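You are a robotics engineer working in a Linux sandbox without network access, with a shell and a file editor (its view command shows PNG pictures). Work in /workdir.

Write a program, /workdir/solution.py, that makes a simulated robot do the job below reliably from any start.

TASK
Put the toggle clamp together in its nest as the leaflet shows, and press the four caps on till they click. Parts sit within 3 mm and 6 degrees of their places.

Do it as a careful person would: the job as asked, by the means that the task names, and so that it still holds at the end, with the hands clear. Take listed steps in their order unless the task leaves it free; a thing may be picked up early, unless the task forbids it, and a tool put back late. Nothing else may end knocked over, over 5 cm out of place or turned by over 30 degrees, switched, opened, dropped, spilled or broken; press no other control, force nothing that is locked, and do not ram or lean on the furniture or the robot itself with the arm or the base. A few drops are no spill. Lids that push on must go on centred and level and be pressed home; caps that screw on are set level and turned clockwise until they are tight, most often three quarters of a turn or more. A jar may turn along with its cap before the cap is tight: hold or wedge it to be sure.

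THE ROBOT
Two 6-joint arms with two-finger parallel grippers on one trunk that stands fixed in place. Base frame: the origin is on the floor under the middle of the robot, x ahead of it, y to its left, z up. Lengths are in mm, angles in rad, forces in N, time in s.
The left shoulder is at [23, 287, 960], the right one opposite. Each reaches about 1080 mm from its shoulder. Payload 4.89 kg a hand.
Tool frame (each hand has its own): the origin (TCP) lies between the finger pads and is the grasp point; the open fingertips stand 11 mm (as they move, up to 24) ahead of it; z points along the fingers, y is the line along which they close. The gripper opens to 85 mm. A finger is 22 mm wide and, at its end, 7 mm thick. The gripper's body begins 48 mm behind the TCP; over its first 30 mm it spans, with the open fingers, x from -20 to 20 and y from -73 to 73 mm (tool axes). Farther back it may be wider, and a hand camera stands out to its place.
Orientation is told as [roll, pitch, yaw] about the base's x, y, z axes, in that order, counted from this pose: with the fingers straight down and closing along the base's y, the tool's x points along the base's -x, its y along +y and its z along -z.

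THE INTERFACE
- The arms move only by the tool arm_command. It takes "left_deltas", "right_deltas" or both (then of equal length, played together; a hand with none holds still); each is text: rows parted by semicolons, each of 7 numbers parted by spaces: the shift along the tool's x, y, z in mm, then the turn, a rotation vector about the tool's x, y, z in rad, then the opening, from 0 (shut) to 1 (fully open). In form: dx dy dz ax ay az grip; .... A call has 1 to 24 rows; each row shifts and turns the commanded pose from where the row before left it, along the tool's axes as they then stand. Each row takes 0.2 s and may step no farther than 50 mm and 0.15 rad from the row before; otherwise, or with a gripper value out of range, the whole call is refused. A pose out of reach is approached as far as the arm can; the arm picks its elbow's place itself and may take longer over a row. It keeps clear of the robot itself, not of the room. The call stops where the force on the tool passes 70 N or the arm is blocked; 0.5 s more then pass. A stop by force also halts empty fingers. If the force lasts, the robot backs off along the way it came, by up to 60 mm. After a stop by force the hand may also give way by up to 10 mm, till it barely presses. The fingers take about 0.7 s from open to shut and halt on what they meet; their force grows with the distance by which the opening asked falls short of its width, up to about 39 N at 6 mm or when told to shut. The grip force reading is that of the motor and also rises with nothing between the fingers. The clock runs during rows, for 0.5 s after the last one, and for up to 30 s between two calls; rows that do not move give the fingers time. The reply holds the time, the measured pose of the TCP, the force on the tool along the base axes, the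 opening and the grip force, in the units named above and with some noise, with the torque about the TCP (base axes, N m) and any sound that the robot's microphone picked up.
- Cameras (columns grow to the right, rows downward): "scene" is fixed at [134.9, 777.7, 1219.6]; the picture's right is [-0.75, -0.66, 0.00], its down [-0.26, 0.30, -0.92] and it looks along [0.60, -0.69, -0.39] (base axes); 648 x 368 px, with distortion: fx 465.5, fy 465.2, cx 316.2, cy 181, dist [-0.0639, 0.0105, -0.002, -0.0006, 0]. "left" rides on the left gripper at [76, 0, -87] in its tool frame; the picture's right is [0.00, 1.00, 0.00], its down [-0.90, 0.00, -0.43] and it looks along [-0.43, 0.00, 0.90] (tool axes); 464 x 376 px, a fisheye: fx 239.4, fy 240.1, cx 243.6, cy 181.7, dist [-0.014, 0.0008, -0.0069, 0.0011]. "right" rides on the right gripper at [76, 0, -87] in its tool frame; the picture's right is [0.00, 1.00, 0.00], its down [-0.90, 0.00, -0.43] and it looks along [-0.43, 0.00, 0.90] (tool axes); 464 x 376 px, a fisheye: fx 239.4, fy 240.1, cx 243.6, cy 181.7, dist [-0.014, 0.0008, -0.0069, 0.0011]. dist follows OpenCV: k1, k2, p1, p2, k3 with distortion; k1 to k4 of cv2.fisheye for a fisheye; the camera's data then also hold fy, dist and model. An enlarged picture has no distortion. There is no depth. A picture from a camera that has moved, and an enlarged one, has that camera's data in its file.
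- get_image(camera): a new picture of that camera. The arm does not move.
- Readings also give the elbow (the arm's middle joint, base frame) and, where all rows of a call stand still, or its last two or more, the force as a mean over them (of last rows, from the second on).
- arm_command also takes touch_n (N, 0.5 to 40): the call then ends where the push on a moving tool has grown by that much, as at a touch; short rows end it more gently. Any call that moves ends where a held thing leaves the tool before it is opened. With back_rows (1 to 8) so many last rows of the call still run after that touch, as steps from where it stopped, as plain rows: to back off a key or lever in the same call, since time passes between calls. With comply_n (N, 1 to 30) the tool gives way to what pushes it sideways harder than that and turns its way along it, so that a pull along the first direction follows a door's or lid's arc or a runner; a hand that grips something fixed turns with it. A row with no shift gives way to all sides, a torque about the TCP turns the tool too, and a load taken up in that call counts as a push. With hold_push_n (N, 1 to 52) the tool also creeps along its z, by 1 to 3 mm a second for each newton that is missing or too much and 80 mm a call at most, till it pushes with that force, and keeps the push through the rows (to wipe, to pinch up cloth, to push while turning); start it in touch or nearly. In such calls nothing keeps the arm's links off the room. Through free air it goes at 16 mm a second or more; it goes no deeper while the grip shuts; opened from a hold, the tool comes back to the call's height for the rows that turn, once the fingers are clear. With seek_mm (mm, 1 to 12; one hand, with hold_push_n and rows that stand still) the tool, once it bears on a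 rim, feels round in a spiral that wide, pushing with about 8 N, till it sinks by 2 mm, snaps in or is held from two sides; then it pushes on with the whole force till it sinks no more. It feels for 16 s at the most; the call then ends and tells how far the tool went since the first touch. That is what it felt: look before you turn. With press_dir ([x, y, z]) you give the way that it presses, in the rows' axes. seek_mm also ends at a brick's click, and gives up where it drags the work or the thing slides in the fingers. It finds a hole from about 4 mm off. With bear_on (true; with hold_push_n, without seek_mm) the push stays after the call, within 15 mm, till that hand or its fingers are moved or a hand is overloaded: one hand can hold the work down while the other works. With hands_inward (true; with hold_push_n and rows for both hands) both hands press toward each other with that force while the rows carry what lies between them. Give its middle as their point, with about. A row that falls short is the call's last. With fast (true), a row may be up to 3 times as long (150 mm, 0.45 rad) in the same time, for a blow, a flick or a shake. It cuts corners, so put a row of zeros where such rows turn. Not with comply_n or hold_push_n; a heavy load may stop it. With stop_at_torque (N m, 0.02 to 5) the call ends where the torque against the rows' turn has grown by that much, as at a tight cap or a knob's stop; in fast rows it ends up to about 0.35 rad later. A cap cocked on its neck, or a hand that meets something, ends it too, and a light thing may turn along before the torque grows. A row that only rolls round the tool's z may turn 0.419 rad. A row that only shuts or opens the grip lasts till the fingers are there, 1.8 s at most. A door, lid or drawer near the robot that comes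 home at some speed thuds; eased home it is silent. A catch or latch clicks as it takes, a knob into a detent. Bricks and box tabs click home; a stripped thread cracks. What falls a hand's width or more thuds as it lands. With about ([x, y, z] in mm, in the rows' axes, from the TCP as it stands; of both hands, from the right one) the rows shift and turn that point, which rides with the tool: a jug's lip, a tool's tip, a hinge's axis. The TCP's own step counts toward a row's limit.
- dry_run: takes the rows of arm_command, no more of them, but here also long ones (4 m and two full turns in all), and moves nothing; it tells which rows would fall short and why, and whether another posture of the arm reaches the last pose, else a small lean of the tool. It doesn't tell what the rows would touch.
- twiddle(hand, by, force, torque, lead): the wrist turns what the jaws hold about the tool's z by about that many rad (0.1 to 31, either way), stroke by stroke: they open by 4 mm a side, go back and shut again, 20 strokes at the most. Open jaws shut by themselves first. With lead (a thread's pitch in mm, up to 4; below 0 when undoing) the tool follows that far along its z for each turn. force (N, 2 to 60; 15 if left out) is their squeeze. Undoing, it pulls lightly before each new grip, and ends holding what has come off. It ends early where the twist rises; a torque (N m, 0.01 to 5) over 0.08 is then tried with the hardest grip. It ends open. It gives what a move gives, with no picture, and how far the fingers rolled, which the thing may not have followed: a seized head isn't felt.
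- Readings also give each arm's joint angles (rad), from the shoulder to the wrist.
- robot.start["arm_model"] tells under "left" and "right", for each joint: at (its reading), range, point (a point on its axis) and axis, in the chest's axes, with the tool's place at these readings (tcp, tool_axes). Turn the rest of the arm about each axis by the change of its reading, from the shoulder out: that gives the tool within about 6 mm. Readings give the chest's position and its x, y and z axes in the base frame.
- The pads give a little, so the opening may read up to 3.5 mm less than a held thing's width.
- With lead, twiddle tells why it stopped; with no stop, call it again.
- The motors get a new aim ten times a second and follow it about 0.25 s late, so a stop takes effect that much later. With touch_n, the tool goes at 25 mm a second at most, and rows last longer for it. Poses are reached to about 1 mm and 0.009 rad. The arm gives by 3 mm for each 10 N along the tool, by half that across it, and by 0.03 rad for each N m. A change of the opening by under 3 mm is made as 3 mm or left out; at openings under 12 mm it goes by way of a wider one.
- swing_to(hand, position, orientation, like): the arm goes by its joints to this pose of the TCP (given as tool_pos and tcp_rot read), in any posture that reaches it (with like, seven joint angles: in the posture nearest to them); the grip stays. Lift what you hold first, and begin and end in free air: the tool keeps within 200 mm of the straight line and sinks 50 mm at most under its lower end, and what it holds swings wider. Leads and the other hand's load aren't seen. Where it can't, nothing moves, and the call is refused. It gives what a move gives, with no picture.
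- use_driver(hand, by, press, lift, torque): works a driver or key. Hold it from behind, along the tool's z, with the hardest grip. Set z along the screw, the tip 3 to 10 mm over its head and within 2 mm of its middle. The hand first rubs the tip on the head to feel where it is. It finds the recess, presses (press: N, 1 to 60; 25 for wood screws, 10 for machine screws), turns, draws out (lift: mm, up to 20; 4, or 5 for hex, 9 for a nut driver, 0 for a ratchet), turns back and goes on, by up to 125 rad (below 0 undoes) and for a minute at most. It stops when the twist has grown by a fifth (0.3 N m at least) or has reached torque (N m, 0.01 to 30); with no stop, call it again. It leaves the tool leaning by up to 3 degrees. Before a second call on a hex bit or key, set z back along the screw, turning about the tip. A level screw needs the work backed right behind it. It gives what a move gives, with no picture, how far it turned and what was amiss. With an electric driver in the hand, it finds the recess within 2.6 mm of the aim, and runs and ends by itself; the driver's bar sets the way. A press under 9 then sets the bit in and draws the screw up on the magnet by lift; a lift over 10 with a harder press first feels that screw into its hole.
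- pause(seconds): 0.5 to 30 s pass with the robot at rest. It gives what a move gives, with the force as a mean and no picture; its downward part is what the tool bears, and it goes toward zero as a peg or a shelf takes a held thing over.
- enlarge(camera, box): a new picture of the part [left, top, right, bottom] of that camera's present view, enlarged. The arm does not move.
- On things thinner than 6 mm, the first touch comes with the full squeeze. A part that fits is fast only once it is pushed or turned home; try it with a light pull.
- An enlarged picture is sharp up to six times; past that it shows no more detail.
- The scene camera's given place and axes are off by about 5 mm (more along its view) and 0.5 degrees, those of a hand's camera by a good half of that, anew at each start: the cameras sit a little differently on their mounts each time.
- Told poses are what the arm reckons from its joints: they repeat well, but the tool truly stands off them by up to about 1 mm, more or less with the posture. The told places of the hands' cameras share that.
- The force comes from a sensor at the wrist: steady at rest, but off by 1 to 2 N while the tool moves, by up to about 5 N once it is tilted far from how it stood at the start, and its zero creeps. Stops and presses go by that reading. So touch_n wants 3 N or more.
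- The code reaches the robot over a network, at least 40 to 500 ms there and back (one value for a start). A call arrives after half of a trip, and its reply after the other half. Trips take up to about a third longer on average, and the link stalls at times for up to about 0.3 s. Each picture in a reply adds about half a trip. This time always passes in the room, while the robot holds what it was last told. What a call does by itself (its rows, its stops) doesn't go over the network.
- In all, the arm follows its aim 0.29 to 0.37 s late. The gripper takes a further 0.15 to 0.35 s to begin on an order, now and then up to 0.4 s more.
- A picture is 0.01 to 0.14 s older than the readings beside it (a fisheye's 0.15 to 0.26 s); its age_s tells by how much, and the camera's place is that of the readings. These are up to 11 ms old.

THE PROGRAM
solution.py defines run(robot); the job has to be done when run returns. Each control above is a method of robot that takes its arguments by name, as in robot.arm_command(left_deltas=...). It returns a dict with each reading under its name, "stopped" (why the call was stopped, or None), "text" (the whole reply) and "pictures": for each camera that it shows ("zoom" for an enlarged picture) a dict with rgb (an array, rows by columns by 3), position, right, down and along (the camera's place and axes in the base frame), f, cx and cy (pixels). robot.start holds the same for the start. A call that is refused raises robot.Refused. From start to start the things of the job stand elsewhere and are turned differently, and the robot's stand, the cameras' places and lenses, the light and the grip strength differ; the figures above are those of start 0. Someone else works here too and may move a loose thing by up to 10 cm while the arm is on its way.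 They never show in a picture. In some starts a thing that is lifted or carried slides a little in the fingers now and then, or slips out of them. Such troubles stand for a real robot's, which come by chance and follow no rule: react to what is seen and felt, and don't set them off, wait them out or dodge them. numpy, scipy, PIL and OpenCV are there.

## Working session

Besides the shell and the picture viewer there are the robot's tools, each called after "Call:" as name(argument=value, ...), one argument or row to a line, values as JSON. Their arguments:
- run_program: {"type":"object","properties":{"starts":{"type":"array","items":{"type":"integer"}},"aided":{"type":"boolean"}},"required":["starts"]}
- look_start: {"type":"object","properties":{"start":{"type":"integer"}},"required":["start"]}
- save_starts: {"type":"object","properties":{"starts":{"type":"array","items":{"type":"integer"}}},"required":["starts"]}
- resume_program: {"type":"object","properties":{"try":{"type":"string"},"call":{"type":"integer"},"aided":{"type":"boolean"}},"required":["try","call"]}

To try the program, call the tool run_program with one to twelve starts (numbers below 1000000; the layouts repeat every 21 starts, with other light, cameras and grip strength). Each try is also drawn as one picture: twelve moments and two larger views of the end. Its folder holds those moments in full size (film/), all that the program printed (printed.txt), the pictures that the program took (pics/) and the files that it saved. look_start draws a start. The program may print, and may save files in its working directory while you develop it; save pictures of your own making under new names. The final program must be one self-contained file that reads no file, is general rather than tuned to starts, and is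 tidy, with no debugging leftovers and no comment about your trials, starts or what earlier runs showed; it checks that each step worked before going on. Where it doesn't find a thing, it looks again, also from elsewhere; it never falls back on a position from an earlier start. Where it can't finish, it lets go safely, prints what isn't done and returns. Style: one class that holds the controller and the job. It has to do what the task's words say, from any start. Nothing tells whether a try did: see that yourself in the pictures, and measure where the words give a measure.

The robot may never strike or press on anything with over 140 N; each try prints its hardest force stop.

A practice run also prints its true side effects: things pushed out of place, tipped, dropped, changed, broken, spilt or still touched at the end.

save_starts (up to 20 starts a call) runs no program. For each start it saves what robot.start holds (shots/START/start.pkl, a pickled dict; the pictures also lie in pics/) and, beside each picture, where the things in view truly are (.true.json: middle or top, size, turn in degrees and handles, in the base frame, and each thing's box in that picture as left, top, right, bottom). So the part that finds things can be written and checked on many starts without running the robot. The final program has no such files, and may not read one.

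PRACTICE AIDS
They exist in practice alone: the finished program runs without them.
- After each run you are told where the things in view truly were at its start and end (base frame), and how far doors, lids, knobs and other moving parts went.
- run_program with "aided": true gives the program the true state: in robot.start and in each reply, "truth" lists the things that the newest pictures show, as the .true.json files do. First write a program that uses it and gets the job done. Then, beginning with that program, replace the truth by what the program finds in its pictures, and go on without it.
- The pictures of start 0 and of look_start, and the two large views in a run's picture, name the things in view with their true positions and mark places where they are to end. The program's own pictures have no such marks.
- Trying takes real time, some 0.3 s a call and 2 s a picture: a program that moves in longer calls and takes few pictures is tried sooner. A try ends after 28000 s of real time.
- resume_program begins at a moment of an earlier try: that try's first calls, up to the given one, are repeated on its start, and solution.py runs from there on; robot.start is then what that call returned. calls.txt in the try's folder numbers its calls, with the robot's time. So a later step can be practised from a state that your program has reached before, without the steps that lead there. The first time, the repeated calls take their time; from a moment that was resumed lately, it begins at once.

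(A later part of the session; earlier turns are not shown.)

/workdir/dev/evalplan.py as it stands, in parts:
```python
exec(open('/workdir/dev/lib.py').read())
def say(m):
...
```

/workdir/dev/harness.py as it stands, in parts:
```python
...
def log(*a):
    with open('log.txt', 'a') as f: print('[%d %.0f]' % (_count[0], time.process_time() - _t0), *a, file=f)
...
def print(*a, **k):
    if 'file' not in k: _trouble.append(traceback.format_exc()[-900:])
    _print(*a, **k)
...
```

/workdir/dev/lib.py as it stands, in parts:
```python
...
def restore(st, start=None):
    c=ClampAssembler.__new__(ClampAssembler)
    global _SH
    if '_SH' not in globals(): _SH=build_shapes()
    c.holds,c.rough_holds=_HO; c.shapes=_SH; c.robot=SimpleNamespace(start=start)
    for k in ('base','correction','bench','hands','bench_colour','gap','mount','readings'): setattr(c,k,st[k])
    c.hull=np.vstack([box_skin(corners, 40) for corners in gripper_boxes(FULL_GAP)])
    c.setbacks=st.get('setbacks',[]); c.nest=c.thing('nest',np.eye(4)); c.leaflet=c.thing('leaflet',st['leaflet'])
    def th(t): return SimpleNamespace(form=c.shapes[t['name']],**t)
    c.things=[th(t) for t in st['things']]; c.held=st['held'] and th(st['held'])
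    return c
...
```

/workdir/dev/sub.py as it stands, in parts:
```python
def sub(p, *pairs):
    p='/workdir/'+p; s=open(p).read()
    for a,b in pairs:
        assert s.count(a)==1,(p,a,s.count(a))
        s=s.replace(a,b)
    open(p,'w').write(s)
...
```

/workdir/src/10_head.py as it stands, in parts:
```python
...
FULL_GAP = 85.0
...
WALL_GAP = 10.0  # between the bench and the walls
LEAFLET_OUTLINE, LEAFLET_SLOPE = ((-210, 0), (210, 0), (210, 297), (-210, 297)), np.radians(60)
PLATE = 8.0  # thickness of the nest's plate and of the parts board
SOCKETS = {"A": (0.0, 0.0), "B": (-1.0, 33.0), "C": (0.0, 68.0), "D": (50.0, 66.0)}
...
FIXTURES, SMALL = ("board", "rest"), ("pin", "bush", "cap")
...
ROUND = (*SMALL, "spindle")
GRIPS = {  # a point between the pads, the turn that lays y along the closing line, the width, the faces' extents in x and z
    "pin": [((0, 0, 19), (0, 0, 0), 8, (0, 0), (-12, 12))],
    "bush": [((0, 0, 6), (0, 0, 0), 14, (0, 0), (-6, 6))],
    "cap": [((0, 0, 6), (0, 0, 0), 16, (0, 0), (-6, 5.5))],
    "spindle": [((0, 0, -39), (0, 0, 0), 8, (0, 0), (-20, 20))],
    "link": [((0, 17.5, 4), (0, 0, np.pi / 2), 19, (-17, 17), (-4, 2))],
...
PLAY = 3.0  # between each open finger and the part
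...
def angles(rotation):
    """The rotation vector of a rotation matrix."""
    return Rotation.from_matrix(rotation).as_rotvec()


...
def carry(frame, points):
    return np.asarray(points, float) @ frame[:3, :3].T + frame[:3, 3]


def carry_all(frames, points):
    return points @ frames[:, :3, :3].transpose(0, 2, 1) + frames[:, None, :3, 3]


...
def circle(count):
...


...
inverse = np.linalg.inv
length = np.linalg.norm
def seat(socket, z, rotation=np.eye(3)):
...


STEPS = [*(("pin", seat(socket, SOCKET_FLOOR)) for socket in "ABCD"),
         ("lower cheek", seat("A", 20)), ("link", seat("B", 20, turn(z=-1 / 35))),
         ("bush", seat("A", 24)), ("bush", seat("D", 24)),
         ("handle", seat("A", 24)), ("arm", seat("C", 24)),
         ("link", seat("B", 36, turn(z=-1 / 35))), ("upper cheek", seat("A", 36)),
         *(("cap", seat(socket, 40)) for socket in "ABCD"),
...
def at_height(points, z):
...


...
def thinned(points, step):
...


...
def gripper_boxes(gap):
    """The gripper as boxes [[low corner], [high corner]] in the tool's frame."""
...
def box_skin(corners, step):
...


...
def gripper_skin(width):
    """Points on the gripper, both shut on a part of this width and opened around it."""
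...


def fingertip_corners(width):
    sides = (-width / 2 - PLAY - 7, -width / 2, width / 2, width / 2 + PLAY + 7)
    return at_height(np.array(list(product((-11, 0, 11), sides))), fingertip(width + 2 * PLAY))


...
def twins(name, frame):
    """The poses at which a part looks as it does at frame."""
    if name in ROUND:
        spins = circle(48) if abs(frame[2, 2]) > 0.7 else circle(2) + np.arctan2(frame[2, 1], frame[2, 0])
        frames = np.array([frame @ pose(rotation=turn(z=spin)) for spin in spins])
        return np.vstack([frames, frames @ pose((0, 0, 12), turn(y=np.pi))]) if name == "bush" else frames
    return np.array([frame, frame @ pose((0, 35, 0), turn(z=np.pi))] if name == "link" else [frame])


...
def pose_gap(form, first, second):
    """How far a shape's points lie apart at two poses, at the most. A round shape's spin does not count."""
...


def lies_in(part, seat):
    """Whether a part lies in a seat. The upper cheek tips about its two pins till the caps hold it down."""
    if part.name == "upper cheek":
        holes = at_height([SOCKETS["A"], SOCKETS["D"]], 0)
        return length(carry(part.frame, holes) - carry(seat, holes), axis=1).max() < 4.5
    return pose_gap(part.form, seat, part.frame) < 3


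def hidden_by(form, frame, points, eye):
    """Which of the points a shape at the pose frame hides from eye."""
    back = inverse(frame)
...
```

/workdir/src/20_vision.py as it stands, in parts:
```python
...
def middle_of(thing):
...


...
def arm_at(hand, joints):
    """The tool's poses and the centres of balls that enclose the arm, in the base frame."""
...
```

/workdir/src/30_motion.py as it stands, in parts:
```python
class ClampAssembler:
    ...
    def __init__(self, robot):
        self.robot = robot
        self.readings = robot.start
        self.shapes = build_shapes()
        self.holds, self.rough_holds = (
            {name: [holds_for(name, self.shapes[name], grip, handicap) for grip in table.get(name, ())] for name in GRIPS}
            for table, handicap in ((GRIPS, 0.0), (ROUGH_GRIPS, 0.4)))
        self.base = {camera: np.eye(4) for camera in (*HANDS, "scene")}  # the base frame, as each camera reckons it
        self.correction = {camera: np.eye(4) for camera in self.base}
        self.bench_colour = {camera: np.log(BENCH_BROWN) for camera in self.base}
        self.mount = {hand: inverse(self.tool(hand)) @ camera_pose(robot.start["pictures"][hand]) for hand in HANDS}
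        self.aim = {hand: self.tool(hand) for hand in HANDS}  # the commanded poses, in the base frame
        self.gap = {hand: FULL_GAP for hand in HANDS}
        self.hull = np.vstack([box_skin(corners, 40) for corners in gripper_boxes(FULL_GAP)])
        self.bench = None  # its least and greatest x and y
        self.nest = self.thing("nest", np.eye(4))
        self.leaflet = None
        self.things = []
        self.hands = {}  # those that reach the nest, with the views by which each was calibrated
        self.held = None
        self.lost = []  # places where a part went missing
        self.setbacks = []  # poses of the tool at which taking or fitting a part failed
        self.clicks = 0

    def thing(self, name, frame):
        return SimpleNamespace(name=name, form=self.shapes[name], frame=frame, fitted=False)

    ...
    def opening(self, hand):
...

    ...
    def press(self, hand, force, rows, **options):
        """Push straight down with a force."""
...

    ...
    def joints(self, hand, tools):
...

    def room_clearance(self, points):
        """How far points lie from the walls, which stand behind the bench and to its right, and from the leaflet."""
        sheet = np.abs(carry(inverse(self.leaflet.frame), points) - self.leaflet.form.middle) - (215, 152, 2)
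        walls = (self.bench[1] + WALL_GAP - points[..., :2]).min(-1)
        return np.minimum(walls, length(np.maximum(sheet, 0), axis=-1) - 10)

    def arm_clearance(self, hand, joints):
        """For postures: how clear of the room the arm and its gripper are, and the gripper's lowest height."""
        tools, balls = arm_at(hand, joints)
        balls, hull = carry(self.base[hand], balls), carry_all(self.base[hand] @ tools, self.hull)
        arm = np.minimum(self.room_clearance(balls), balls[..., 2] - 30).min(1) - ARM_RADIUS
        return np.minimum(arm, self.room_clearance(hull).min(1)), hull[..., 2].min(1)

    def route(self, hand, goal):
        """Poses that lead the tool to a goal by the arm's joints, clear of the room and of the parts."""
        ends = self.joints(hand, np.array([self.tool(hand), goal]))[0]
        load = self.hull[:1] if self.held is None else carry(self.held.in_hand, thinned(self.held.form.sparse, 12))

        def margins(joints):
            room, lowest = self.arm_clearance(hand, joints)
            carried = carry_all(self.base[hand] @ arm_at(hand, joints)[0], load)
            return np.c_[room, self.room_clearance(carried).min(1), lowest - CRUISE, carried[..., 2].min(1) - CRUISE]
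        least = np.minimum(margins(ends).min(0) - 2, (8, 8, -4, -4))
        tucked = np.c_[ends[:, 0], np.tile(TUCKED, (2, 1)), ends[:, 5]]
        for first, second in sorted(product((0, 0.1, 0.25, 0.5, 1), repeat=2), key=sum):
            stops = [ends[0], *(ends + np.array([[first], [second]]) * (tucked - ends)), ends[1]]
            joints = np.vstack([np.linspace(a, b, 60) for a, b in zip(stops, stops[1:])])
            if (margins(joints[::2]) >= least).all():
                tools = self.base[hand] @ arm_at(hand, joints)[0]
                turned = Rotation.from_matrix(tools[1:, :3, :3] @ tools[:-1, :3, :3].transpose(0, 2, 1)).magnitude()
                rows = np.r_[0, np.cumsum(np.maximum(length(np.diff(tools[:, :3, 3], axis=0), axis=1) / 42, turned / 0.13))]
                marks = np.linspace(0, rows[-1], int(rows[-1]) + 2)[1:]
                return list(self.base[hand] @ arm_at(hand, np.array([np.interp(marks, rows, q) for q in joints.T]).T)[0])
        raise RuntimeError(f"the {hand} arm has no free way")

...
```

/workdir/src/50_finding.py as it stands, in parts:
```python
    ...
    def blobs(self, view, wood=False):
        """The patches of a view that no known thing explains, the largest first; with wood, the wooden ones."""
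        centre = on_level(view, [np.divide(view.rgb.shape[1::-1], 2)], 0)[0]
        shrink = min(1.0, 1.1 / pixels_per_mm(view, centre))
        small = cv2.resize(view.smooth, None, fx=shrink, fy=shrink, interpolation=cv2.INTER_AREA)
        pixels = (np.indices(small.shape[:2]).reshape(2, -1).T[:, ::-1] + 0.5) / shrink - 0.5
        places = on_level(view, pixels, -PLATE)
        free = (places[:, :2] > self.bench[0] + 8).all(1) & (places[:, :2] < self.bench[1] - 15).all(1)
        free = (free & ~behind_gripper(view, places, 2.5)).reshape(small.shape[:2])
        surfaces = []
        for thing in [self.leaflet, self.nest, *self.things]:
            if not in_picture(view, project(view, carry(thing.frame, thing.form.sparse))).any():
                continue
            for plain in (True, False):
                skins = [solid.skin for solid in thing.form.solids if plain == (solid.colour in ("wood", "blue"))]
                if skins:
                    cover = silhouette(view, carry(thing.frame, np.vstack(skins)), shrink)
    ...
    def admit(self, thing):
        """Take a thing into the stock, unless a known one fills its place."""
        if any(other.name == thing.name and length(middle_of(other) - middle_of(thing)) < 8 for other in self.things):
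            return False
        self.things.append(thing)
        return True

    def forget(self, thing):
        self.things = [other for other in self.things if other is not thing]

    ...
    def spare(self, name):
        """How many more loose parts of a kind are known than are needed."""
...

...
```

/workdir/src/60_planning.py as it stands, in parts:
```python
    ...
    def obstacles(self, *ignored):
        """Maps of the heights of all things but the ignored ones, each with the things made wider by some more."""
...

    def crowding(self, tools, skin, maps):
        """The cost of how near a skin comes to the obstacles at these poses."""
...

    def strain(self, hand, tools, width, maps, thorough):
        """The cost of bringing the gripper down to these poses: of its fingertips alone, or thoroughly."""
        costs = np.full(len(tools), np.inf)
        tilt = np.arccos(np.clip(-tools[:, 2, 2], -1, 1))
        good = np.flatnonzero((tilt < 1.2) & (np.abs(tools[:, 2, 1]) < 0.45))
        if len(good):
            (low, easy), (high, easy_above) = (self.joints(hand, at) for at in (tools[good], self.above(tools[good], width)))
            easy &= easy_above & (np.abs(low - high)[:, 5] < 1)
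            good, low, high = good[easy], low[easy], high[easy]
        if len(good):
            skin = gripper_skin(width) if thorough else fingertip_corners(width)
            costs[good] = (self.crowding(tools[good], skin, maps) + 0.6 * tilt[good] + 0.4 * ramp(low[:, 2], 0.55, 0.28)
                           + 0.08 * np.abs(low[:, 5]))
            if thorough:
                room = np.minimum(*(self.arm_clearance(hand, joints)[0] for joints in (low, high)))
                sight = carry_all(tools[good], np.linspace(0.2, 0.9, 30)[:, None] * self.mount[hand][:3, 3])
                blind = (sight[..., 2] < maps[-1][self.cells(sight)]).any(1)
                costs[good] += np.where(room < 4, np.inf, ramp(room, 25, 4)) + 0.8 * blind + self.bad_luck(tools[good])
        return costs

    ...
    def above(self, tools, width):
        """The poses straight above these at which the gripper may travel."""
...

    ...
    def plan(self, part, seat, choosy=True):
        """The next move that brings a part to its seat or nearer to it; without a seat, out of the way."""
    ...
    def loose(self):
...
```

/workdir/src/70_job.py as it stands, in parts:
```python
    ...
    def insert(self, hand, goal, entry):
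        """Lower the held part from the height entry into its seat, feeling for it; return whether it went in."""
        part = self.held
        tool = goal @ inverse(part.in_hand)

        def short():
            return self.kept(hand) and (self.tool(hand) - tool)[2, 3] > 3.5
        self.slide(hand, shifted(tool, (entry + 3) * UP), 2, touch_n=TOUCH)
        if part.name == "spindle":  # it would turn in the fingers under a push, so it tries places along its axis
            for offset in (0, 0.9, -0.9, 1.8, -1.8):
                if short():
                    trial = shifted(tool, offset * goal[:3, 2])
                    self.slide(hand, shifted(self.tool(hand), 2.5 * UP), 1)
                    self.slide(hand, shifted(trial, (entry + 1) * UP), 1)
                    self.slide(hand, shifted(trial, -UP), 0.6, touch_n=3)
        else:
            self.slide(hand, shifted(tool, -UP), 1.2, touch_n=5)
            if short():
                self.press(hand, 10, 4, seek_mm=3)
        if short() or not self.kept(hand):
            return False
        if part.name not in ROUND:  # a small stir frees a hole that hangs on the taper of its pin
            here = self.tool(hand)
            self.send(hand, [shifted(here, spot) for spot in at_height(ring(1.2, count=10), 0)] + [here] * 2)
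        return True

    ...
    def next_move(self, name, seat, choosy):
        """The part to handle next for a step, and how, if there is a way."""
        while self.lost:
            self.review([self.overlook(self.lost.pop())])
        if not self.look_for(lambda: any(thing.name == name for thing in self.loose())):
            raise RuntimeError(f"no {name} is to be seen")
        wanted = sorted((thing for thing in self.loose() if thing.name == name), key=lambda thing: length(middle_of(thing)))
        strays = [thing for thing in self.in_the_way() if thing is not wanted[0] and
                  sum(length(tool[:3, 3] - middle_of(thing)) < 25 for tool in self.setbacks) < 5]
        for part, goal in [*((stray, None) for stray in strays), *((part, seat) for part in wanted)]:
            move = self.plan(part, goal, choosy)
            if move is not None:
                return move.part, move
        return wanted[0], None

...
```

```bash
cd /workdir; export OMP_NUM_THREADS=1 OPENBLAS_NUM_THREADS=1; cp -r src /tmp/src_bak3; cat dev/sub.py; cat > /tmp/e1.py <<'EOF'
exec(open('dev/sub.py').read())
sub('src/10_head.py',
('''def fingertip_corners(width):''','''@cache
def gripper_hull(gap):
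    """Fewer points on the gripper, at one opening."""
    return thinned(np.vstack([box_skin(corners, 20) for corners in gripper_boxes(gap)]), 10)


def fingertip_corners(width):'''),
('''    """Whether a part lies in a seat. The upper cheek tips about its two pins till the caps hold it down."""
    if part.name == "upper cheek":
        holes = at_height([SOCKETS["A"], SOCKETS["D"]], 0)
        return length(carry(part.frame, holes) - carry(seat, holes), axis=1).max() < 4.5
    return pose_gap(part.form, seat, part.frame) < 3
''','''    """Whether a part lies in a seat. The upper cheek tips about its two pins till the caps hold it down."""
    if part.name == "upper cheek":
        holes = at_height([SOCKETS["A"], SOCKETS["D"]], 0)
        return length(carry(part.frame, holes) - carry(seat, holes), axis=1).max() < 4.5
    if part.name in ROUND:
        return pose_gap(part.form, seat, part.frame) < 3
    turned = length(angles(part.frame[:3, :3] @ seat[:3, :3].T))
    return length(middle_of(part) - carry(seat, part.form.middle)) < 3 and turned < np.radians(5)
'''))
sub('src/30_motion.py',
('''        self.hull = np.vstack([box_skin(corners, 40) for corners in gripper_boxes(FULL_GAP)])
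''',''),
('''frame=frame, fitted=False)''','''frame=frame, fitted=False, extra=False)'''),
('''        """How far points lie from the walls, which stand behind the bench and to its right, and from the leaflet."""
        sheet = np.abs(carry(inverse(self.leaflet.frame), points) - self.leaflet.form.middle) - (215, 152, 2)
        walls = (self.bench[1] + WALL_GAP - points[..., :2]).min(-1)
        return np.minimum(walls, length(np.maximum(sheet, 0), axis=-1) - 10)

    def arm_clearance(self, hand, joints):''','''        """How far points lie from the walls, which stand behind the bench and to its right, and from the leaflet's stand."""
        stand = np.abs(carry(inverse(self.leaflet.frame), points) - STAND_MIDDLE) - STAND_EXTENT
        walls = (self.bench[1] + WALL_GAP - points[..., :2]).min(-1)
        return np.minimum(walls, length(np.maximum(stand, 0), axis=-1) + np.minimum(stand.max(-1), 0) - 6)

    def arm_clearance(self, hand, joints, gap=FULL_GAP):'''),
('''self.base[hand] @ tools, self.hull)''','''self.base[hand] @ tools, gripper_hull(gap))'''),
('''        load = self.hull[:1] if self.held is None else carry(self.held.in_hand, thinned(self.held.form.sparse, 12))
''','''        gap = self.gap[hand] if self.held is None else self.held.width
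        load = gripper_hull(gap)[:1] if self.held is None else carry(self.held.in_hand, thinned(self.held.form.sparse, 12))
'''),
('''room, lowest = self.arm_clearance(hand, joints)
            carried''','''room, lowest = self.arm_clearance(hand, joints, gap)
            carried'''))
sub('src/10_head.py',
('''PLATE = 8.0''','''STAND_MIDDLE, STAND_EXTENT = (0, 148.5, -150), (210, 148.5, 150)  # the leaflet and all behind it, in its frame
PLATE = 8.0'''))
sub('src/60_planning.py',
('''self.arm_clearance(hand, joints)[0] for joints in (low, high)''','''self.arm_clearance(hand, joints, width + 2 * PLAY)[0] for joints in (low, high)'''))
sub('src/50_finding.py',
('''        free = (free & ~behind_gripper''','''        free &= (np.abs(carry(inverse(self.leaflet.frame), places) - STAND_MIDDLE) > np.add(STAND_EXTENT, 4)).any(1)
        free = (free & ~behind_gripper'''),
('''            return False
        self.things.append(thing)
        return True
''','''            return False
        if thing.name in GRIPS:
            thing.extra = self.spare(thing.name) >= sum(other.extra for other in self.loose() if other.name == thing.name)
        self.things.append(thing)
        return True
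'''))
sub('dev/lib.py',('''    c.hull=np.vstack([box_skin(corners, 40) for corners in gripper_boxes(FULL_GAP)])
''',''),
("def th(t): return SimpleNamespace(form=c.shapes[t['name']],**t)","def th(t): return SimpleNamespace(form=c.shapes[t['name']],**{'extra':False,**t})"))
EOF
python /tmp/e1.py; cat dev/harness.py dev/full.py; grep -n "hull" src/*.py
```

```text
def sub(p, *pairs):
    p='/workdir/'+p; s=open(p).read()
    for a,b in pairs:
        assert s.count(a)==1,(p,a,s.count(a))
        s=s.replace(a,b)
    open(p,'w').write(s)
def between(p,a,b,new):
    p='/workdir/'+p; s=open(p).read(); i=s.index(a); j=s.index(b,i) if b else len(s)
    open(p,'w').write(s[:i]+new+s[j:])


# ================================================================ development harness
import pickle, time, traceback
np.set_printoptions(precision=2, suppress=True, linewidth=200)
_count = [0]
_t0 = time.process_time()
def log(*a):
    with open('log.txt', 'a') as f: print('[%d %.0f]' % (_count[0], time.process_time() - _t0), *a, file=f)
class Counting:
    def __init__(s, robot): s._r = robot; s.start = robot.start; s.Refused = robot.Refused
    def __getattr__(s, name):
        f = getattr(s._r, name)
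        def g(**kw):
            _count[0] += 1
            r = f(**kw)
            extra = [l for l in r['text'].split('\n') if l.strip() and not l.startswith(('left_', 'right_', 'chest', 't:', 'left joints', 'right joints', 'stops so far'))] if name == 'arm_command' else []
            if r.get('stopped') or extra:
                log('   REPLY', {k: v for k, v in kw.items() if 'deltas' not in k and k != 'press_dir'}, '|', ' / '.join(extra)[:400])
            return r
        return g
def dump(name, obj):
    with open(name + '.pkl', 'wb') as f: pickle.dump(obj, f)
def slim(view):
    return {k: v for k, v in vars(view).items() if k != 'smooth'}
def state(c, full=False):
    return dict(base=c.base, correction=c.correction, bench=c.bench, lost=list(c.lost), setbacks=list(c.setbacks), start_pictures=c.robot.start['pictures'] if full else None, hands={h: None for h in c.hands}, aim=dict(c.aim), clicks=c.clicks, bench_colour=dict(c.bench_colour), gap=dict(c.gap), mount=c.mount,
                leaflet=None if c.leaflet is None else c.leaflet.frame, readings={k: v for k, v in c.readings.items() if k not in ('pictures', 'arm_model')},
                things=[{k: v for k, v in vars(t).items() if k not in ('form', 'move')} for t in c.things],
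                held=None if c.held is None else {k: v for k, v in vars(c.held).items() if k not in ('form', 'move')})
_look = ClampAssembler.look
def _logged_look(self, *a, **k):
    view = _look(self, *a, **k)
    dump('v%04d' % _count[0], dict(view=slim(view), state=state(self)))
    return view
ClampAssembler.look = _logged_look
def wrap(name, before=None, after=None):
    inner = getattr(ClampAssembler, name)
    def outer(self, *a, **k):
        memo = before(self, *a, **k) if before else None
        r = inner(self, *a, **k)
        if after: after(self, memo, r, *a, **k)
        return r
    setattr(ClampAssembler, name, outer)
def diff(a, b, axes, form):
    return (axes.T @ (carry(b, form.middle) - carry(a, form.middle))).round(1), np.degrees(axes.T @ angles(b[:3, :3] @ a[:3, :3].T)).round(1)
_last = {}
_match = match
def match(thing, *a, **k):
    r = _match(thing, *a, **k); _last.update(share=round(float(r), 2), frame=thing.frame); return r
wrap('fit_part', lambda c, name, seat: (dump('s%04d' % _count[0], state(c, True)), log('STEP', name, seat[:3, 3])))
wrap('feel_bench', lambda c, h: inverse(c.base[h])[2, 3], lambda c, m, r, h: log('felt', h, '%.2f -> %.2f' % (m, inverse(c.base[h])[2, 3])))
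wrap('pick', lambda c, move, v: log('MOVE', move.part.name, move.hand, 'final' * move.final, 'cost %.1f' % move.cost, 'fall', move.fall, 'from', middle_of(move.part).round(), 'tilts',
     [round(np.degrees(np.arccos(-(f @ move.hold)[2, 2]))) for f in (move.source, move.goal)]), lambda c, m, r, move, v: log('picked' if r else 'PICK FAILED', c.opening(move.hand)))
wrap('pinpoint', lambda c, p, h, v: p.frame, lambda c, m, r, p, h, v: log('pinpoint' if r else 'PINPOINT FAILED', *diff(m, p.frame, np.eye(3), p.form), _last['share'], 'z %.1f' % p.frame[2, 3]))
wrap('reach_for', None, lambda c, m, r, move, v: log('reached' if r else 'REACH FAILED', (c.tool(move.hand) - move.part.frame @ move.hold)[:3, 3].round(1)))
wrap('check_hold', lambda c, h: c.held.in_hand, lambda c, m, r, h: log('in hand' if r else 'HOLD UNCLEAR', *diff(m, c.held.in_hand, np.eye(3), c.held.form), _last['share']))
wrap('insert', lambda c, h, g, e: g @ inverse(c.held.in_hand), lambda c, m, r, h, g, e: log('inserted' if r else 'INSERT FAILED', (c.tool(h) - m)[:3, 3].round(1), c.readings[f'{h}_wrist_force']))
wrap('press_cap', lambda c, h: c.tool(h), lambda c, m, r, h: log('clicked' if r else 'NO CLICK', (c.tool(h) - m)[:3, 3].round(1)))
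wrap('confirm', lambda c, p, h: p.frame, lambda c, m, r, p, h: log('seated' if r else 'NOT SEATED', p.name, *diff(m, _last['frame'], np.eye(3), p.form), _last['share']))
wrap('set_down', lambda c, h, g, f=0: c.held, lambda c, m, r, h, g, f=0: log('set down', m.name, middle_of(m).round(), 'off', (m.frame - g)[:3, 3].round(1)))
wrap('arm_shift', None, lambda c, m, r: log('arm shift', r[:3, 3]))
wrap('attempt', None, lambda c, m, r, *t: r or log('TROUBLE', _trouble[-1:]))
_trouble = []
_print = print
def print(*a, **k):
    if 'file' not in k: _trouble.append(traceback.format_exc()[-900:])
    _print(*a, **k)
wrap('look_for', lambda c, e: e() or log('LOOK FOR', {n: c.spare(n) for n in GRIPS if c.spare(n)}))
wrap('survey', None, lambda c, m, r, *a: log('surveyed', stock(c)))
wrap('kept', lambda c, h: c.held, lambda c, m, r, h: (m is not None and not r) and log('LOST', m.name, c.tool(h)[:3, 3].round(), c.opening(h)))
def stock(c): return [(t.name, *middle_of(t).round().astype(int).tolist()) for t in c.things]
def _changes(c, m, r, v):
    new = stock(c); near = lambda a, l: any(a[0] == b[0] and length(np.subtract(a[1:], b[1:])) < 5 for b in l)
    gone, came = [a for a in m if not near(a, new)], [a for a in new if not near(a, m)]
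    if m and (gone or came): log('STOCK -', gone, '+', came)
wrap('review', lambda c, v: stock(c), _changes)
def revive(robot, path, count):
    st = pickle.load(open(path, 'rb'))
    r = Counting(robot); r.start = dict(st['readings'], pictures=st['start_pictures'])
    c = ClampAssembler(r); _count[0] = count
    for k in ('base', 'correction', 'bench', 'hands', 'bench_colour', 'gap', 'mount', 'lost', 'setbacks', 'aim', 'clicks'): setattr(c, k, st[k])
    c.leaflet = c.thing('leaflet', st['leaflet'])
    c.things = [SimpleNamespace(form=c.shapes[t['name']], **t) for t in st['things']]
    return c
def run(robot):
    c = ClampAssembler(Counting(robot))
    try:
        c.run()
    except Exception:
        log('CRASH', traceback.format_exc()); print(traceback.format_exc()[-200:])
    log('END')
    dump('final', state(c, True))
src/10_head.py:293:def gripper_hull(gap):
src/30_motion.py:89:        balls, hull = carry(self.base[hand], balls), carry_all(self.base[hand] @ tools, gripper_hull(gap))
src/30_motion.py:91:        return np.minimum(arm, self.room_clearance(hull).min(1)), hull[..., 2].min(1)
src/30_motion.py:97:        load = gripper_hull(gap)[:1] if self.held is None else carry(self.held.in_hand, thinned(self.held.form.sparse, 12))
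```

```bash
cd /workdir; python - <<'EOF'
import glob,re
for f in sorted(glob.glob('runs/01[0-9]_start*/log.txt')):
    L=open(f).read().split('\n')
    idx=[i for i,l in enumerate(L) if 'STEP spindle' in l]
    if not idx: continue
    seg=L[idx[-1]-1:]
    out=[]
    for l in seg:
        l=re.sub(r'^\[\d+ \d+\] ','',l)
        if l.startswith(('inserted','INSERT')): out.append(l[:40].split(']')[0]+']')
        if l.startswith('in hand'): out.append(l[7:])
        if l.startswith('seated'): out.append('S'+l[14:])
        if l.startswith('MOVE'): out.append(l.split()[2][0]+l.split('tilts')[1])
        if l.startswith('arm shift'): out.append(l[9:])
    print(f.split('/')[1][4:], ' '.join(out)[:230])
EOF
```

```text
start21 S.3  0.8  0.4] [ 0.1  0.  -0. ] 0.97 r [4, 0]  [ 1.2 -0.3 -0.2] [-0.  -0.2  0.1] 0.85 inserted [ 0.2 -0.4  1.4] S [-0.4  0.4  0.2] [ 0.2 -0.  -0.8] 0.79
start23 S.2  0.2 -0. ] [ 0.1 -0.  -0. ] 1.0 l [4, 8]  [ 1.   0.6 -0.6] [ 0.  -0.1  0. ] 0.88 inserted [-0.1 -0.2  0.4] S [-0.5 -0.2  0.4] [ 0.1 -0.  -1.1] 0.79
start27 S.3  0.4  0.7] [ 0.   0.1 -0. ] 0.97 r [3, 0]  [ 0.1  0.2 -0.3] [-0.  -0.1 -0.1] 0.9 INSERT FAILED [-0.5  0.1  6.6]  [ 0.   0.3 -2.5] [ 0.5 -8.8 -0.1] 0.91 inserted [0.2 0.2 1.2] S [ 0.  -0.2  0.4] [0.3 0.  0.2] 0.85
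start37 S  0.4 0. ] [ 0.1 -0.   0. ] 0.98 r [4, 0]  [-0.6 -0.1 -0.3] [-0.  -0.1 -0. ] 0.83 INSERT FAILED [-1.1 -0.4  5.3]  [ 0.  -0.4 -3. ] [ 0.3 -8.8  0.1] 0.84 INSERT FAILED [1.1 2.7 7.8] r [3, 0]  [-0.8 -0.2 -0.4] [-0. -0.  0.] 0.85 IN
start43  [-0.08 -1.14 -0.01] l [5, 8]  [-0.5  0.  -0.5] [ 0.  -0.1 -0.1] 0.86 inserted [ 0.  -0.1  0.6] S [ 0.4 -0.4  0.3] [0.5 0.  0.6] 0.85
start46  [-0.14  0.31 -0.  ] l [13, 15]  [-0.2 -0.6 -0.1] [ 0.  -0.1 -0. ] 0.84 inserted [0.4 0.8 0.6] S [ 0.7 -0.2  1. ] [0.3 0.  0.4] 0.81
start49  [-0.03  0.67 -0.  ] r [2, 0]  [-0.2  0.2 -0.1] [ 0.2 -0.1 -0.3] 0.86 inserted [-0.6  0.3  0.9] S [-0.1  0.4  0.6] [ 0.2 -0.  -0.2] 0.82
start50  [ 0.1   1.64 -0.01] r [5, 8]  [-0.4  0.1 -0.4] [-0.1  0.   0.2] 0.83 inserted [-0.6  0.9  0.9] S [-1.   0.6  1.1] [ 0.2 -0.  -0.1] 0.78
start51  [-0.42  0.28 -0.01] l [12, 15]  [-0.5 -0.3 -0.5] [-0.1 -0.3  0.2] 0.87 inserted [-0.1 -0.1  0.2] S [ 0.3 -0.5  0.4] [ 0.4  0.  -0.1] 0.84
start56  [-0.34 -0.78 -0.01] r [3, 0]  [ 0.8 -0.2  0.6] [ 0.1 -0.1 -0.3] 0.9 inserted [-0.6  0.4 -0.4] S [-0.1  0.3  0.5] [0.4 0.  0.4] 0.9
start73  [-0.13 -0.85 -0.01] r [5, 8]  [-0.2 -0.1 -0.1] [-0.1 -0.1  0.2] 0.92 inserted [0.5 0.7 0.7] S [0.6 1.3 0.4] [0.2 0.  0.1] 0.84
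start74  [ 0.11  0.11 -0.01] l [5, 8]  [-0.   0.3 -0. ] [-0.1 -0.1  0.1] 0.95 inserted [ 0.6 -1.3  1.1] S [ 0.9 -1.   0.5] [0.5 0.  1.1] 0.88
start75  [-0.07 -0.45 -0.  ] r [35, 38]  [0.1 0.2 0. ] [ 0.  -0.1  0.2] 0.88 inserted [0.3 0.2 0.5] S [-0.3 -0.   0.7] [ 0.3 -0.  -0.3] 0.84
start76  [ 0.17  0.23 -0.01] r [20, 23]  [0.3 0.7 0.2] [-0.  -0.2  0.1] 0.84 inserted [-0.  -0.8  0.5] S [ 0.6 -1.   0.5] [0.5 0.  1.1] 0.85
start78  [ 0.33  1.06 -0.01] r [5, 8]  [-0.  -0.7  0. ] [ 0.3 -0.1 -0.5] 0.93 inserted [-0.6 -0.   1.4] S [-0.9  0.7  0.5] [-0.  -0.   0.1] 0.83
start79  [-0.03 -0.39 -0.01] r [2, 0] r [2, 0]  [1.4 0.9 0. ] [-0.  -2.4  0.5] 0.92 inserted [-0.2 -0.4  0.4] S [-0.2  0.3  0.1] [ 0.5 -0.   0.2] 0.82
start80  [-0.01  0.03 -0.  ] r [2, 0]  [-0.4 -0.4 -0.3] [ 0.  -0.2 -0. ] 0.89 inserted [ 1.1 -0.2  2. ] S [1.1 0.4 0.9] [0.3 0.  1. ] 0.8
start82  [-0.06 -0.16 -0.01] r [2, 0]  [-0.4  0.3 -0.3] [-0.  -0.3  0. ] 0.93 INSERT FAILED [ 0.3 -2.6 12.3]  [ 0.2 -0.   0.1] [ 0.1 -0.4 -0.1] 0.9 inserted [-0.5  0.5  0.3] S [-0.8  0.9  0.5] [ 0.6 -6.5 -0.8] 0.89
```

```bash
cd /workdir; export OMP_NUM_THREADS=1 OPENBLAS_NUM_THREADS=1; cat > /tmp/e2.py <<'EOF'
exec(open('dev/sub.py').read())
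sub('src/70_job.py',
('for offset in (0, 0.9, -0.9, 1.8, -1.8):','for offset in (0, 0.9, -0.9, 0.45, -0.45, 1.6, -1.6):'),
('''            if short():
                self.press(hand, 10, 4, seek_mm=3)
''','''            for _ in range(1 if part.name in ROUND else 2):  # a flat part has two holes to find
                if short():
                    self.press(hand, 10, 4, seek_mm=3)
'''),
('''        wanted = sorted((thing for thing in self.loose() if thing.name == name), key=lambda thing: length(middle_of(thing)))
''','''        wanted = sorted((thing for thing in self.loose() if thing.name == name),
                        key=lambda thing: (thing.extra, length(middle_of(thing))))
'''))
EOF
python /tmp/e2.py; python - <<'EOF'
exec(open('/workdir/dev/lib.py').read())
print(len(gripper_hull(85.)), len(np.vstack([box_skin(corners, 40) for corners in gripper_boxes(FULL_GAP)])))
EOF
(python dev/evalplan.py 013_start66 013_start83 013_start78 &  python dev/evalplan.py 013_start79 013_start80 013_start82; wait)
```

```text
444 176
013_start66 31s cap*R 0.9(0/0) | bush*R 3.0(0/0) | capR 3.1(38/38)
013_start79 37s cap*L 1.1(0/0) | cap*R 1.2(0/0) | lower*L 5.2(35/38) | bush*R 6.1(8/8) | bushL 4.1(23/68)f | bushR 4.3(60/30)f
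013_start80 15s lower*R 1.2(9/9) | bush*R 1.0(0/0) | bush*R 1.3(0/0)
013_start83 24s FAIL bush[261. 303.  -1.] | cap*R 5.6(0/0) | capR 3.1(60/30)
013_start82 23s cap*L 0.8(0/0)
peak MB 211
013_start78 30s bush*L 0.9(0/0) | bush*R 1.5(0/0) | pin*R 4.5(36/60) | lower*L 2.6(3/8)
peak MB 208
```

```bash
cd /workdir; export OMP_NUM_THREADS=1 OPENBLAS_NUM_THREADS=1; ls runs/013_start83 | head -30; cat > /tmp/d1.py <<'EOF'
exec(open('/workdir/dev/lib.py').read())
c=restore(pickle.load(open('runs/013_start83/final.pkl','rb')))
print(c.leaflet.frame, c.bench)
for t in c.loose(): print(t.name, middle_of(t), carry(inverse(c.leaflet.frame), middle_of(t)), t.frame[2,2])
p=[t for t in c.loose() if t.name=='bush'][0]
maps=c.obstacles(p)
for hand in c.hands:
    print(hand, carry(inverse(c.base[hand]), middle_of(p)))
    for holds in c.holds['bush']+c.rough_holds['bush']:
        tools=(twins('bush',p.frame)[:,None]@holds.tools).reshape(-1,4,4)
        tilt=np.arccos(np.clip(-tools[:,2,2],-1,1)); g=(tilt<1.2)&(abs(tools[:,2,1])<.45); tools=tools[g]; tilt=tilt[g]
        if not len(tools): continue
        (low,e),(high,e2)=(c.joints(hand,a) for a in (tools,c.above(tools,holds.width)))
        ok=e&e2&(abs(low-high)[:,5]<1); print(len(tools), e.sum(), ok.sum())
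        if not ok.any(): continue
        tools,low,high,tilt=tools[ok],low[ok],high[ok],tilt[ok]
        cr=c.crowding(tools,fingertip_corners(holds.width),maps); k=np.isfinite(cr); tools,low,high,tilt=tools[k],low[k],high[k],tilt[k]
        k=np.random.permutation(len(tools))[:3000]; tools,low,high,tilt=tools[k],low[k],high[k],tilt[k]
        r=c.arm_clearance(hand,low,holds.width+6)[0]; r2=c.arm_clearance(hand,high,holds.width+6)[0]
        for i in np.argsort(-np.minimum(r,r2))[:6]:
            T,b=arm_at(hand,low[i:i+1]); b=carry(c.base[hand],b); h=carry_all(c.base[hand]@T,gripper_hull(holds.width+6))
            print('  ',r[i].round(1),r2[i].round(1),np.degrees(tilt[i]).round(),tools[i,:3,2],tools[i,:3,0],c.crowding(tools[i:i+1],gripper_skin(holds.width),maps), (c.room_clearance(b).min()-62).round(), c.room_clearance(h).min().round(1), gripper_hull(holds.width+6)[c.room_clearance(h).argmin()])
EOF
python /tmp/d1.py
```

```text
calls.txt
film
film.png
final.pkl
log.txt
pics
printed.txt
s0059.pkl
s0078.pkl
s0096.pkl
s0115.pkl
s0133.pkl
s0156.pkl
s0176.pkl
s0194.pkl
s0219.pkl
s0244.pkl
solution.py
v0003.pkl
v0005.pkl
v0007.pkl
v0009.pkl
v0011.pkl
v0013.pkl
v0016.pkl
v0018.pkl
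v0020.pkl
v0022.pkl
v0024.pkl
v0026.pkl
[[  1.    -0.02   0.03  13.44]
 [  0.03   0.5   -0.87 220.07]
 [  0.     0.87   0.5   -8.29]
 [  0.     0.     0.     1.  ]] [[-585.99 -219.72]
 [ 614.01  480.28]]
handle [268.69 -82.63   0.89] [ 245.2  -146.86  274.18] 0.9993176849016556
link [439.03 112.86  11.41] [421.88 -43.77 114.5 ] 0.999564633226333
cap [ 270.89 -176.36   -1.32] [ 244.31 -195.35  354.45] 0.9999999976776146
cap [462.23   5.22   6.43] [ 441.53 -101.93  206.04] 0.9999999975323893
cap [  21.22 -141.12   -1.33] [  -4.06 -173.37  317.01] 0.9999999999239769
cap [163.95 114.27   0.11] [146.97 -47.93 100.1 ] 0.00010328205638414119
bush [262.08 302.96  -2.17] [251.24  41.98 -62.03] 0.9999999836631261
arm [-114.48 -108.44   -2.35] [-138.62 -155.6   284.42] 0.9999352129915472
spindle [-255.37  -17.06    0.77] [-276.43 -105.    202.82] -0.01827207433739172
upper cheek [-287.4    97.65   25.13] [-304.63  -26.34  114.53] 0.9994501996074017
right [1090.53 -293.9   745.08]
127296 10404 10338
   15.2 15.4 45.0 [-0.5   0.5  -0.71] [ 0.5  -0.5  -0.71] [0.26] 50.0 15.2 [-11.    17.    24.45]
   15.2 15.4 45.0 [-0.5   0.5  -0.71] [ 0.5  -0.5  -0.71] [0.26] 50.0 15.2 [-11.    17.    24.45]
   15.2 15.4 45.0 [-0.5   0.5  -0.71] [-0.5   0.5   0.71] [0.26] 50.0 15.2 [ 11.   -17.    24.45]
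   15.2 15.4 45.0 [-0.5   0.5  -0.71] [-0.5   0.5   0.71] [0.26] 50.0 15.2 [ 11.   -17.    24.45]
   14.8 15.0 45.0 [-0.5   0.5  -0.71] [ 0.5  -0.5  -0.71] [inf] 50.0 14.8 [-11.    17.    24.45]
   14.8 15.0 45.0 [-0.5   0.5  -0.71] [-0.5   0.5   0.71] [inf] 50.0 14.8 [ 11.   -17.    24.45]
left [1090.04 -293.03  745.88]
127296 0 0
```

```bash
cd /workdir; export OMP_NUM_THREADS=1 OPENBLAS_NUM_THREADS=1; cat > /tmp/d2.py <<'EOF'
exec(open('/workdir/dev/lib.py').read())
c=restore(pickle.load(open('runs/013_start83/final.pkl','rb')))
p=[t for t in c.loose() if t.name=='bush'][0]
m=c.plan(p,STEPS[7][1]); print(m and (m.cost,m.final,m.hand,m.source@m.hold))
c=restore(pickle.load(open('runs/013_start66/final.pkl','rb')))
for p in c.loose():
    if p.name=='cap':
        m=c.plan(p,STEPS[15][1]); print(middle_of(p),m and (m.cost,m.final,m.hand,m.source@m.hold))
EOF
python /tmp/d2.py; W=200 dev/lg 013_start83 | tail -22
```

```text
(np.float64(3.253711212577775), True, 'right', array([[  0.43,  -0.79,  -0.43, 267.85],
       [ -0.56,  -0.61,   0.56, 295.45],
       [ -0.71,  -0.  ,  -0.71,  20.02],
       [  0.  ,   0.  ,   0.  ,   1.  ]]))
[313.84 277.36  -1.52] (np.float64(3.099325957982459), True, 'right', array([[  0.56,  -0.71,  -0.43, 320.11],
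       [ -0.56,  -0.71,   0.43, 271.08],
       [ -0.61,   0.  ,  -0.79,  20.63],
       [  0.  ,   0.  ,   0.  ,   1.  ]]))
164 reached [1. 1.1 -3.7]
166 picked 18.7
169 in hand [0.1 -0.5 0.1] [0.1 -0.1 0.2] 0.96
172 inserted [0.9 0.9 0.7] [0.0, -0.1, -0.1]
176 seated link [0.6 0.9 -0.6] [-0. 0. 0.1] 0.97
176 STEP bush [0. 0. 24.]
178 MOVE bush right final cost 1.1 fall 0 from [388. 51. 6.] tilts [0, 0]
181 pinpoint [-0.1 0.1 0.7] [0. -0. 0.] 1.0 z 12.7
183 reached [0.4 -0.8 0.1]
185 picked 13.9
188 in hand [0.2 -0.4 0.1] [-0. -0. 0.] 0.98
190 inserted [0.3 0.2 0.4] [0.0, -0.2, 2.7]
194 seated bush [0.5 0. -0.] [-0. -0. 0.] 0.98
194 STEP bush [50. 66. 24.]
196 TROUBLE ['Traceback (most recent call last):\n File "solution.py", line 1665, in attempt\n task()\n ~~~~^^\n File "solution.py", line 1634, in assemble\n self.fit_part(name, self.arm_shift() @ sea
219 surveyed [('board', 368, 59, 1), ('rest', -346, 107, 4), ('arm', -115, -108, -3), ('handle', 268, -83, 1), ('link', 438, 113, 11), ('cap', 271, -176, -1), ('cap', 462, 5, 6), ('cap', 21, -141, -1)
219 STEP bush [50. 66. 24.]
221 TROUBLE ['Traceback (most recent call last):\n File "solution.py", line 1665, in attempt\n task()\n ~~~~^^\n File "solution.py", line 1634, in assemble\n self.fit_part(name, self.arm_shift() @ sea
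244 surveyed [('board', 369, 59, 1), ('rest', -347, 107, 4), ('handle', 269, -83, 1), ('link', 439, 113, 11), ('cap', 271, -176, -1), ('cap', 462, 5, 6), ('cap', 21, -141, -1), ('cap', 164, 114, 0), (
244 STEP bush [50. 66. 24.]
247 TROUBLE ['Traceback (most recent call last):\n File "solution.py", line 1665, in attempt\n task()\n ~~~~^^\n File "solution.py", line 1634, in assemble\n self.fit_part(name, self.arm_shift() @ sea
248 END
```

```bash
cd /workdir; export OMP_NUM_THREADS=1 OPENBLAS_NUM_THREADS=1; cat > /tmp/e3.py <<'EOF'
exec(open('dev/sub.py').read())
sub('src/10_head.py',
('''        spins = circle(48) if abs(frame[2, 2]) > 0.7 else circle(2) + np.arctan2(frame[2, 1], frame[2, 0])
''','''        rolls = np.arctan2(frame[2, 1], frame[2, 0]) + np.array((0, -0.35, 0.35) if name in SMALL else (0,))
        spins = circle(48) if abs(frame[2, 2]) > 0.7 else np.r_[rolls, rolls + np.pi]
'''))
EOF
python /tmp/e3.py; (python dev/evalplan.py 013_start66 013_start83 013_start78 &  python dev/evalplan.py 013_start79 013_start80 013_start75; wait)
```

```text
013_start66 32s cap*R 0.9(0/0) | bush*R 3.0(0/0) | capR 3.1(38/38)
013_start79 38s cap*L 1.1(0/0) | cap*R 1.2(0/0) | lower*L 5.2(35/38) | bush*R 6.0(2/2) | bushL 4.1(23/68)f | bushR 4.3(60/30)f
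013_start80 15s lower*R 1.2(9/9) | bush*R 1.0(0/0) | bush*R 1.3(0/0)
013_start83 27s FAIL bush[261. 303.  -1.] | cap*R 5.6(0/0) | capL 3.5(23/68)
013_start75 23s bush*L 1.3(7/8) | cap*R 1.4(0/0) | cap*R 6.2(15/15) | capR 3.5(23/68) | capR 3.4(23/68)
peak MB 212
013_start78 30s bush*L 0.9(0/0) | bush*R 1.5(0/0) | pin*R 4.5(36/60) | lower*L 2.6(3/8)
peak MB 211
```

```bash
cd /workdir; grep MOVE runs/013_start75/log.txt | cut -c1-120; grep MOVE runs/013_start79/log.txt | cut -c1-120
```

```text
[66 106] MOVE bush left  cost 1.3 fall 0 from [-83.  62.   6.] tilts [7, 8]
[81 109] MOVE cap right  cost 1.4 fall 0 from [31. 43.  7.] tilts [0, 0]
[95 111] MOVE pin right final cost 0.5 fall 0 from [124.  28.  18.] tilts [0, 0]
[113 114] MOVE pin right final cost 1.0 fall 0 from [ 93. 159.  10.] tilts [22, 23]
[131 115] MOVE pin right final cost 0.7 fall 0 from [187.  62.  10.] tilts [7, 8]
[149 117] MOVE pin right final cost 0.5 fall 0 from [288. -76.  10.] tilts [0, 0]
[169 122] MOVE lower cheek right final cost 1.6 fall 0 from [-140.  -59.   -5.] tilts [18, 15]
[188 128] MOVE link right final cost 1.6 fall 0 from [347. 106.  12.] tilts [6, 5]
[206 131] MOVE link right final cost 1.7 fall 0 from [347. 104.  13.] tilts [1, 0]
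[226 134] MOVE link right final cost 2.3 fall 0 from [345. 105.  17.] tilts [20, 20]
[245 137] MOVE bush right final cost 1.1 fall 0 from [ -45. -150.   -2.] tilts [0, 0]
[275 161] MOVE bush right final cost 1.1 fall 0 from [ 363. -162.   -2.] tilts [0, 0]
[293 163] MOVE handle right final cost 1.3 fall 0 from [ 211. -154.    1.] tilts [1, 0]
[320 165] MOVE arm right final cost 0.7 fall 0 from [-206. -179.   -2.] tilts [1, 0]
[341 168] MOVE link right final cost 1.1 fall 0 from [400. 107.  11.] tilts [2, 0]
[363 178] MOVE upper cheek left final cost 1.2 fall 0 from [-242.   86.   25.] tilts [15, 15]
[389 198] MOVE cap right final cost 1.1 fall 0 from [ 55. -82.  -2.] tilts [0, 0]
[409 201] MOVE cap right final cost 1.1 fall 0 from [  15. -137.   -1.] tilts [0, 0]
[429 204] MOVE cap right final cost 1.7 fall 0 from [144. 171.  -2.] tilts [23, 23]
[449 206] MOVE cap right final cost 1.1 fall 0 from [406. -21.   6.] tilts [0, 0]
[471 208] MOVE spindle right final cost 1.7 fall 0 from [-329.  -43.    1.] tilts [35, 38]
[65 78] MOVE cap right  cost 1.0 fall 0 from [-78.  33.   6.] tilts [0, 0]
[80 80] MOVE cap right  cost 1.2 fall 0 from [120.  20.   6.] tilts [0, 0]
[95 81] MOVE pin left final cost 0.5 fall 0 from [  74. -132.   10.] tilts [0, 0]
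[115 83] MOVE pin right final cost 0.5 fall 0 from [ 280. -123.   10.] tilts [0, 0]
[134 85] MOVE pin right final cost 0.5 fall 0 from [ 345. -110.   10.] tilts [0, 0]
[152 89] MOVE pin right final cost 0.7 fall 0 from [444. 183.  10.] tilts [8, 8]
[173 97] MOVE lower cheek left  cost 4.4 fall 0 from [-393.  132.    9.] tilts [11, 20]
[192 102] MOVE lower cheek right final cost 1.7 fall 0 from [ 234. -116.   -7.] tilts [18, 15]
[217 112] MOVE link right final cost 0.9 fall 0 from [353. 108.  12.] tilts [1, 0]
[236 117] MOVE bush right final cost 5.6 fall 6 from [436. -42.  -1.] tilts [45, 45]
[254 123] MOVE bush right final cost 4.3 fall 3 from [449.  18.  -1.] tilts [60, 30]
[273 124] MOVE handle left final cost 1.4 fall 0 from [ -44. -101.    1.] tilts [1, 0]
[293 127] MOVE arm left final cost 1.3 fall 0 from [-439. -101.   -2.] tilts [20, 20]
[320 130] MOVE arm right final cost 0.7 fall 0 from [67. 64. 30.] tilts [0, 0]
[340 134] MOVE link right final cost 1.0 fall 0 from [405. 107.  11.] tilts [2, 0]
[363 142] MOVE upper cheek left final cost 0.9 fall 0 from [-248.  102.   25.] tilts [1, 0]
[384 146] MOVE cap right final cost 1.6 fall 0 from [ 17. 138.  -2.] tilts [15, 15]
[405 149] MOVE cap left final cost 1.3 fall 0 from [ -62. -145.   -4.] tilts [0, 0]
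[426 151] MOVE cap right final cost 1.1 fall 0 from [ 135. -149.   -2.] tilts [0, 0]
[446 157] MOVE cap right final cost 1.4 fall 0 from [ 454. -157.   -2.] tilts [7, 8]
[468 159] MOVE spindle right final cost 0.6 fall 0 from [-197. -157.    1.] tilts [2, 0]
[481 168] MOVE spindle right final cost 1.1 fall 0 from [-201. -150.    1.] tilts [2, 0]
```

```bash
cd /workdir; W=190 dev/lg 013_start75 186 246
```

```text
186 seated lower cheek [1. 1.2 -1.1] [-0.4 0.1 0.3] 0.91
186 STEP link [-1. 33. 20.]
188 STOCK - [] + [('bush', 364, 92, 16)]
188 MOVE link right final cost 1.6 fall 0 from [347. 106. 12.] tilts [6, 5]
191 pinpoint [0.1 0.1 1.6] [-0.9 0.6 0.1] 1.0 z 11.1
193 reached [0.2 -1. -4.3]
195 picked 18.7
198 in hand [0. 0.8 0.1] [0.1 0.1 0.2] 0.97
202 REPLY {'touch_n': 4.0} | stopped in row 19 (right hand): TOUCH; the commanded pose now lies on the row's line, as far along as the tool got
204 set down link [347. 105. 13.] off [-0.5 -1.1 1.7]
206 MOVE link right final cost 1.7 fall 0 from [347. 104. 13.] tilts [1, 0]
209 pinpoint [0.1 0.3 1.3] [-1.2 0.4 -0.3] 0.95 z 12.1
211 reached [-0.4 -0.3 -4.2]
213 picked 18.7
217 in hand [-0.2 -0.5 -0.1] [0.2 -0.8 0.3] 0.93
222 REPLY {'touch_n': 4.0} | stopped in row 15 (right hand): TOUCH; the commanded pose now lies on the row's line, as far along as the tool got
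224 set down link [346. 104. 17.] off [-0.4 0.6 3.5]
226 MOVE link right final cost 2.3 fall 0 from [345. 105. 17.] tilts [20, 20]
229 pinpoint [0.2 -0.1 -3.9] [0.1 2.2 -0.1] 0.99 z 10.6
231 reached [-0.2 -0.5 -3.6]
233 picked 18.7
236 in hand [-0.1 0.7 -0.] [0.8 -0.2 0.5] 0.99
239 inserted [-0.6 -1. 1.6] [0.5, -0.1, 0.1]
243 seated link [-0.7 -0.3 -0.4] [0.2 -0.1 0.2] 0.98
243 STEP bush [0. 0. 24.]
245 MOVE bush right final cost 1.1 fall 0 from [-45. -150. -2.] tilts [0, 0]
```

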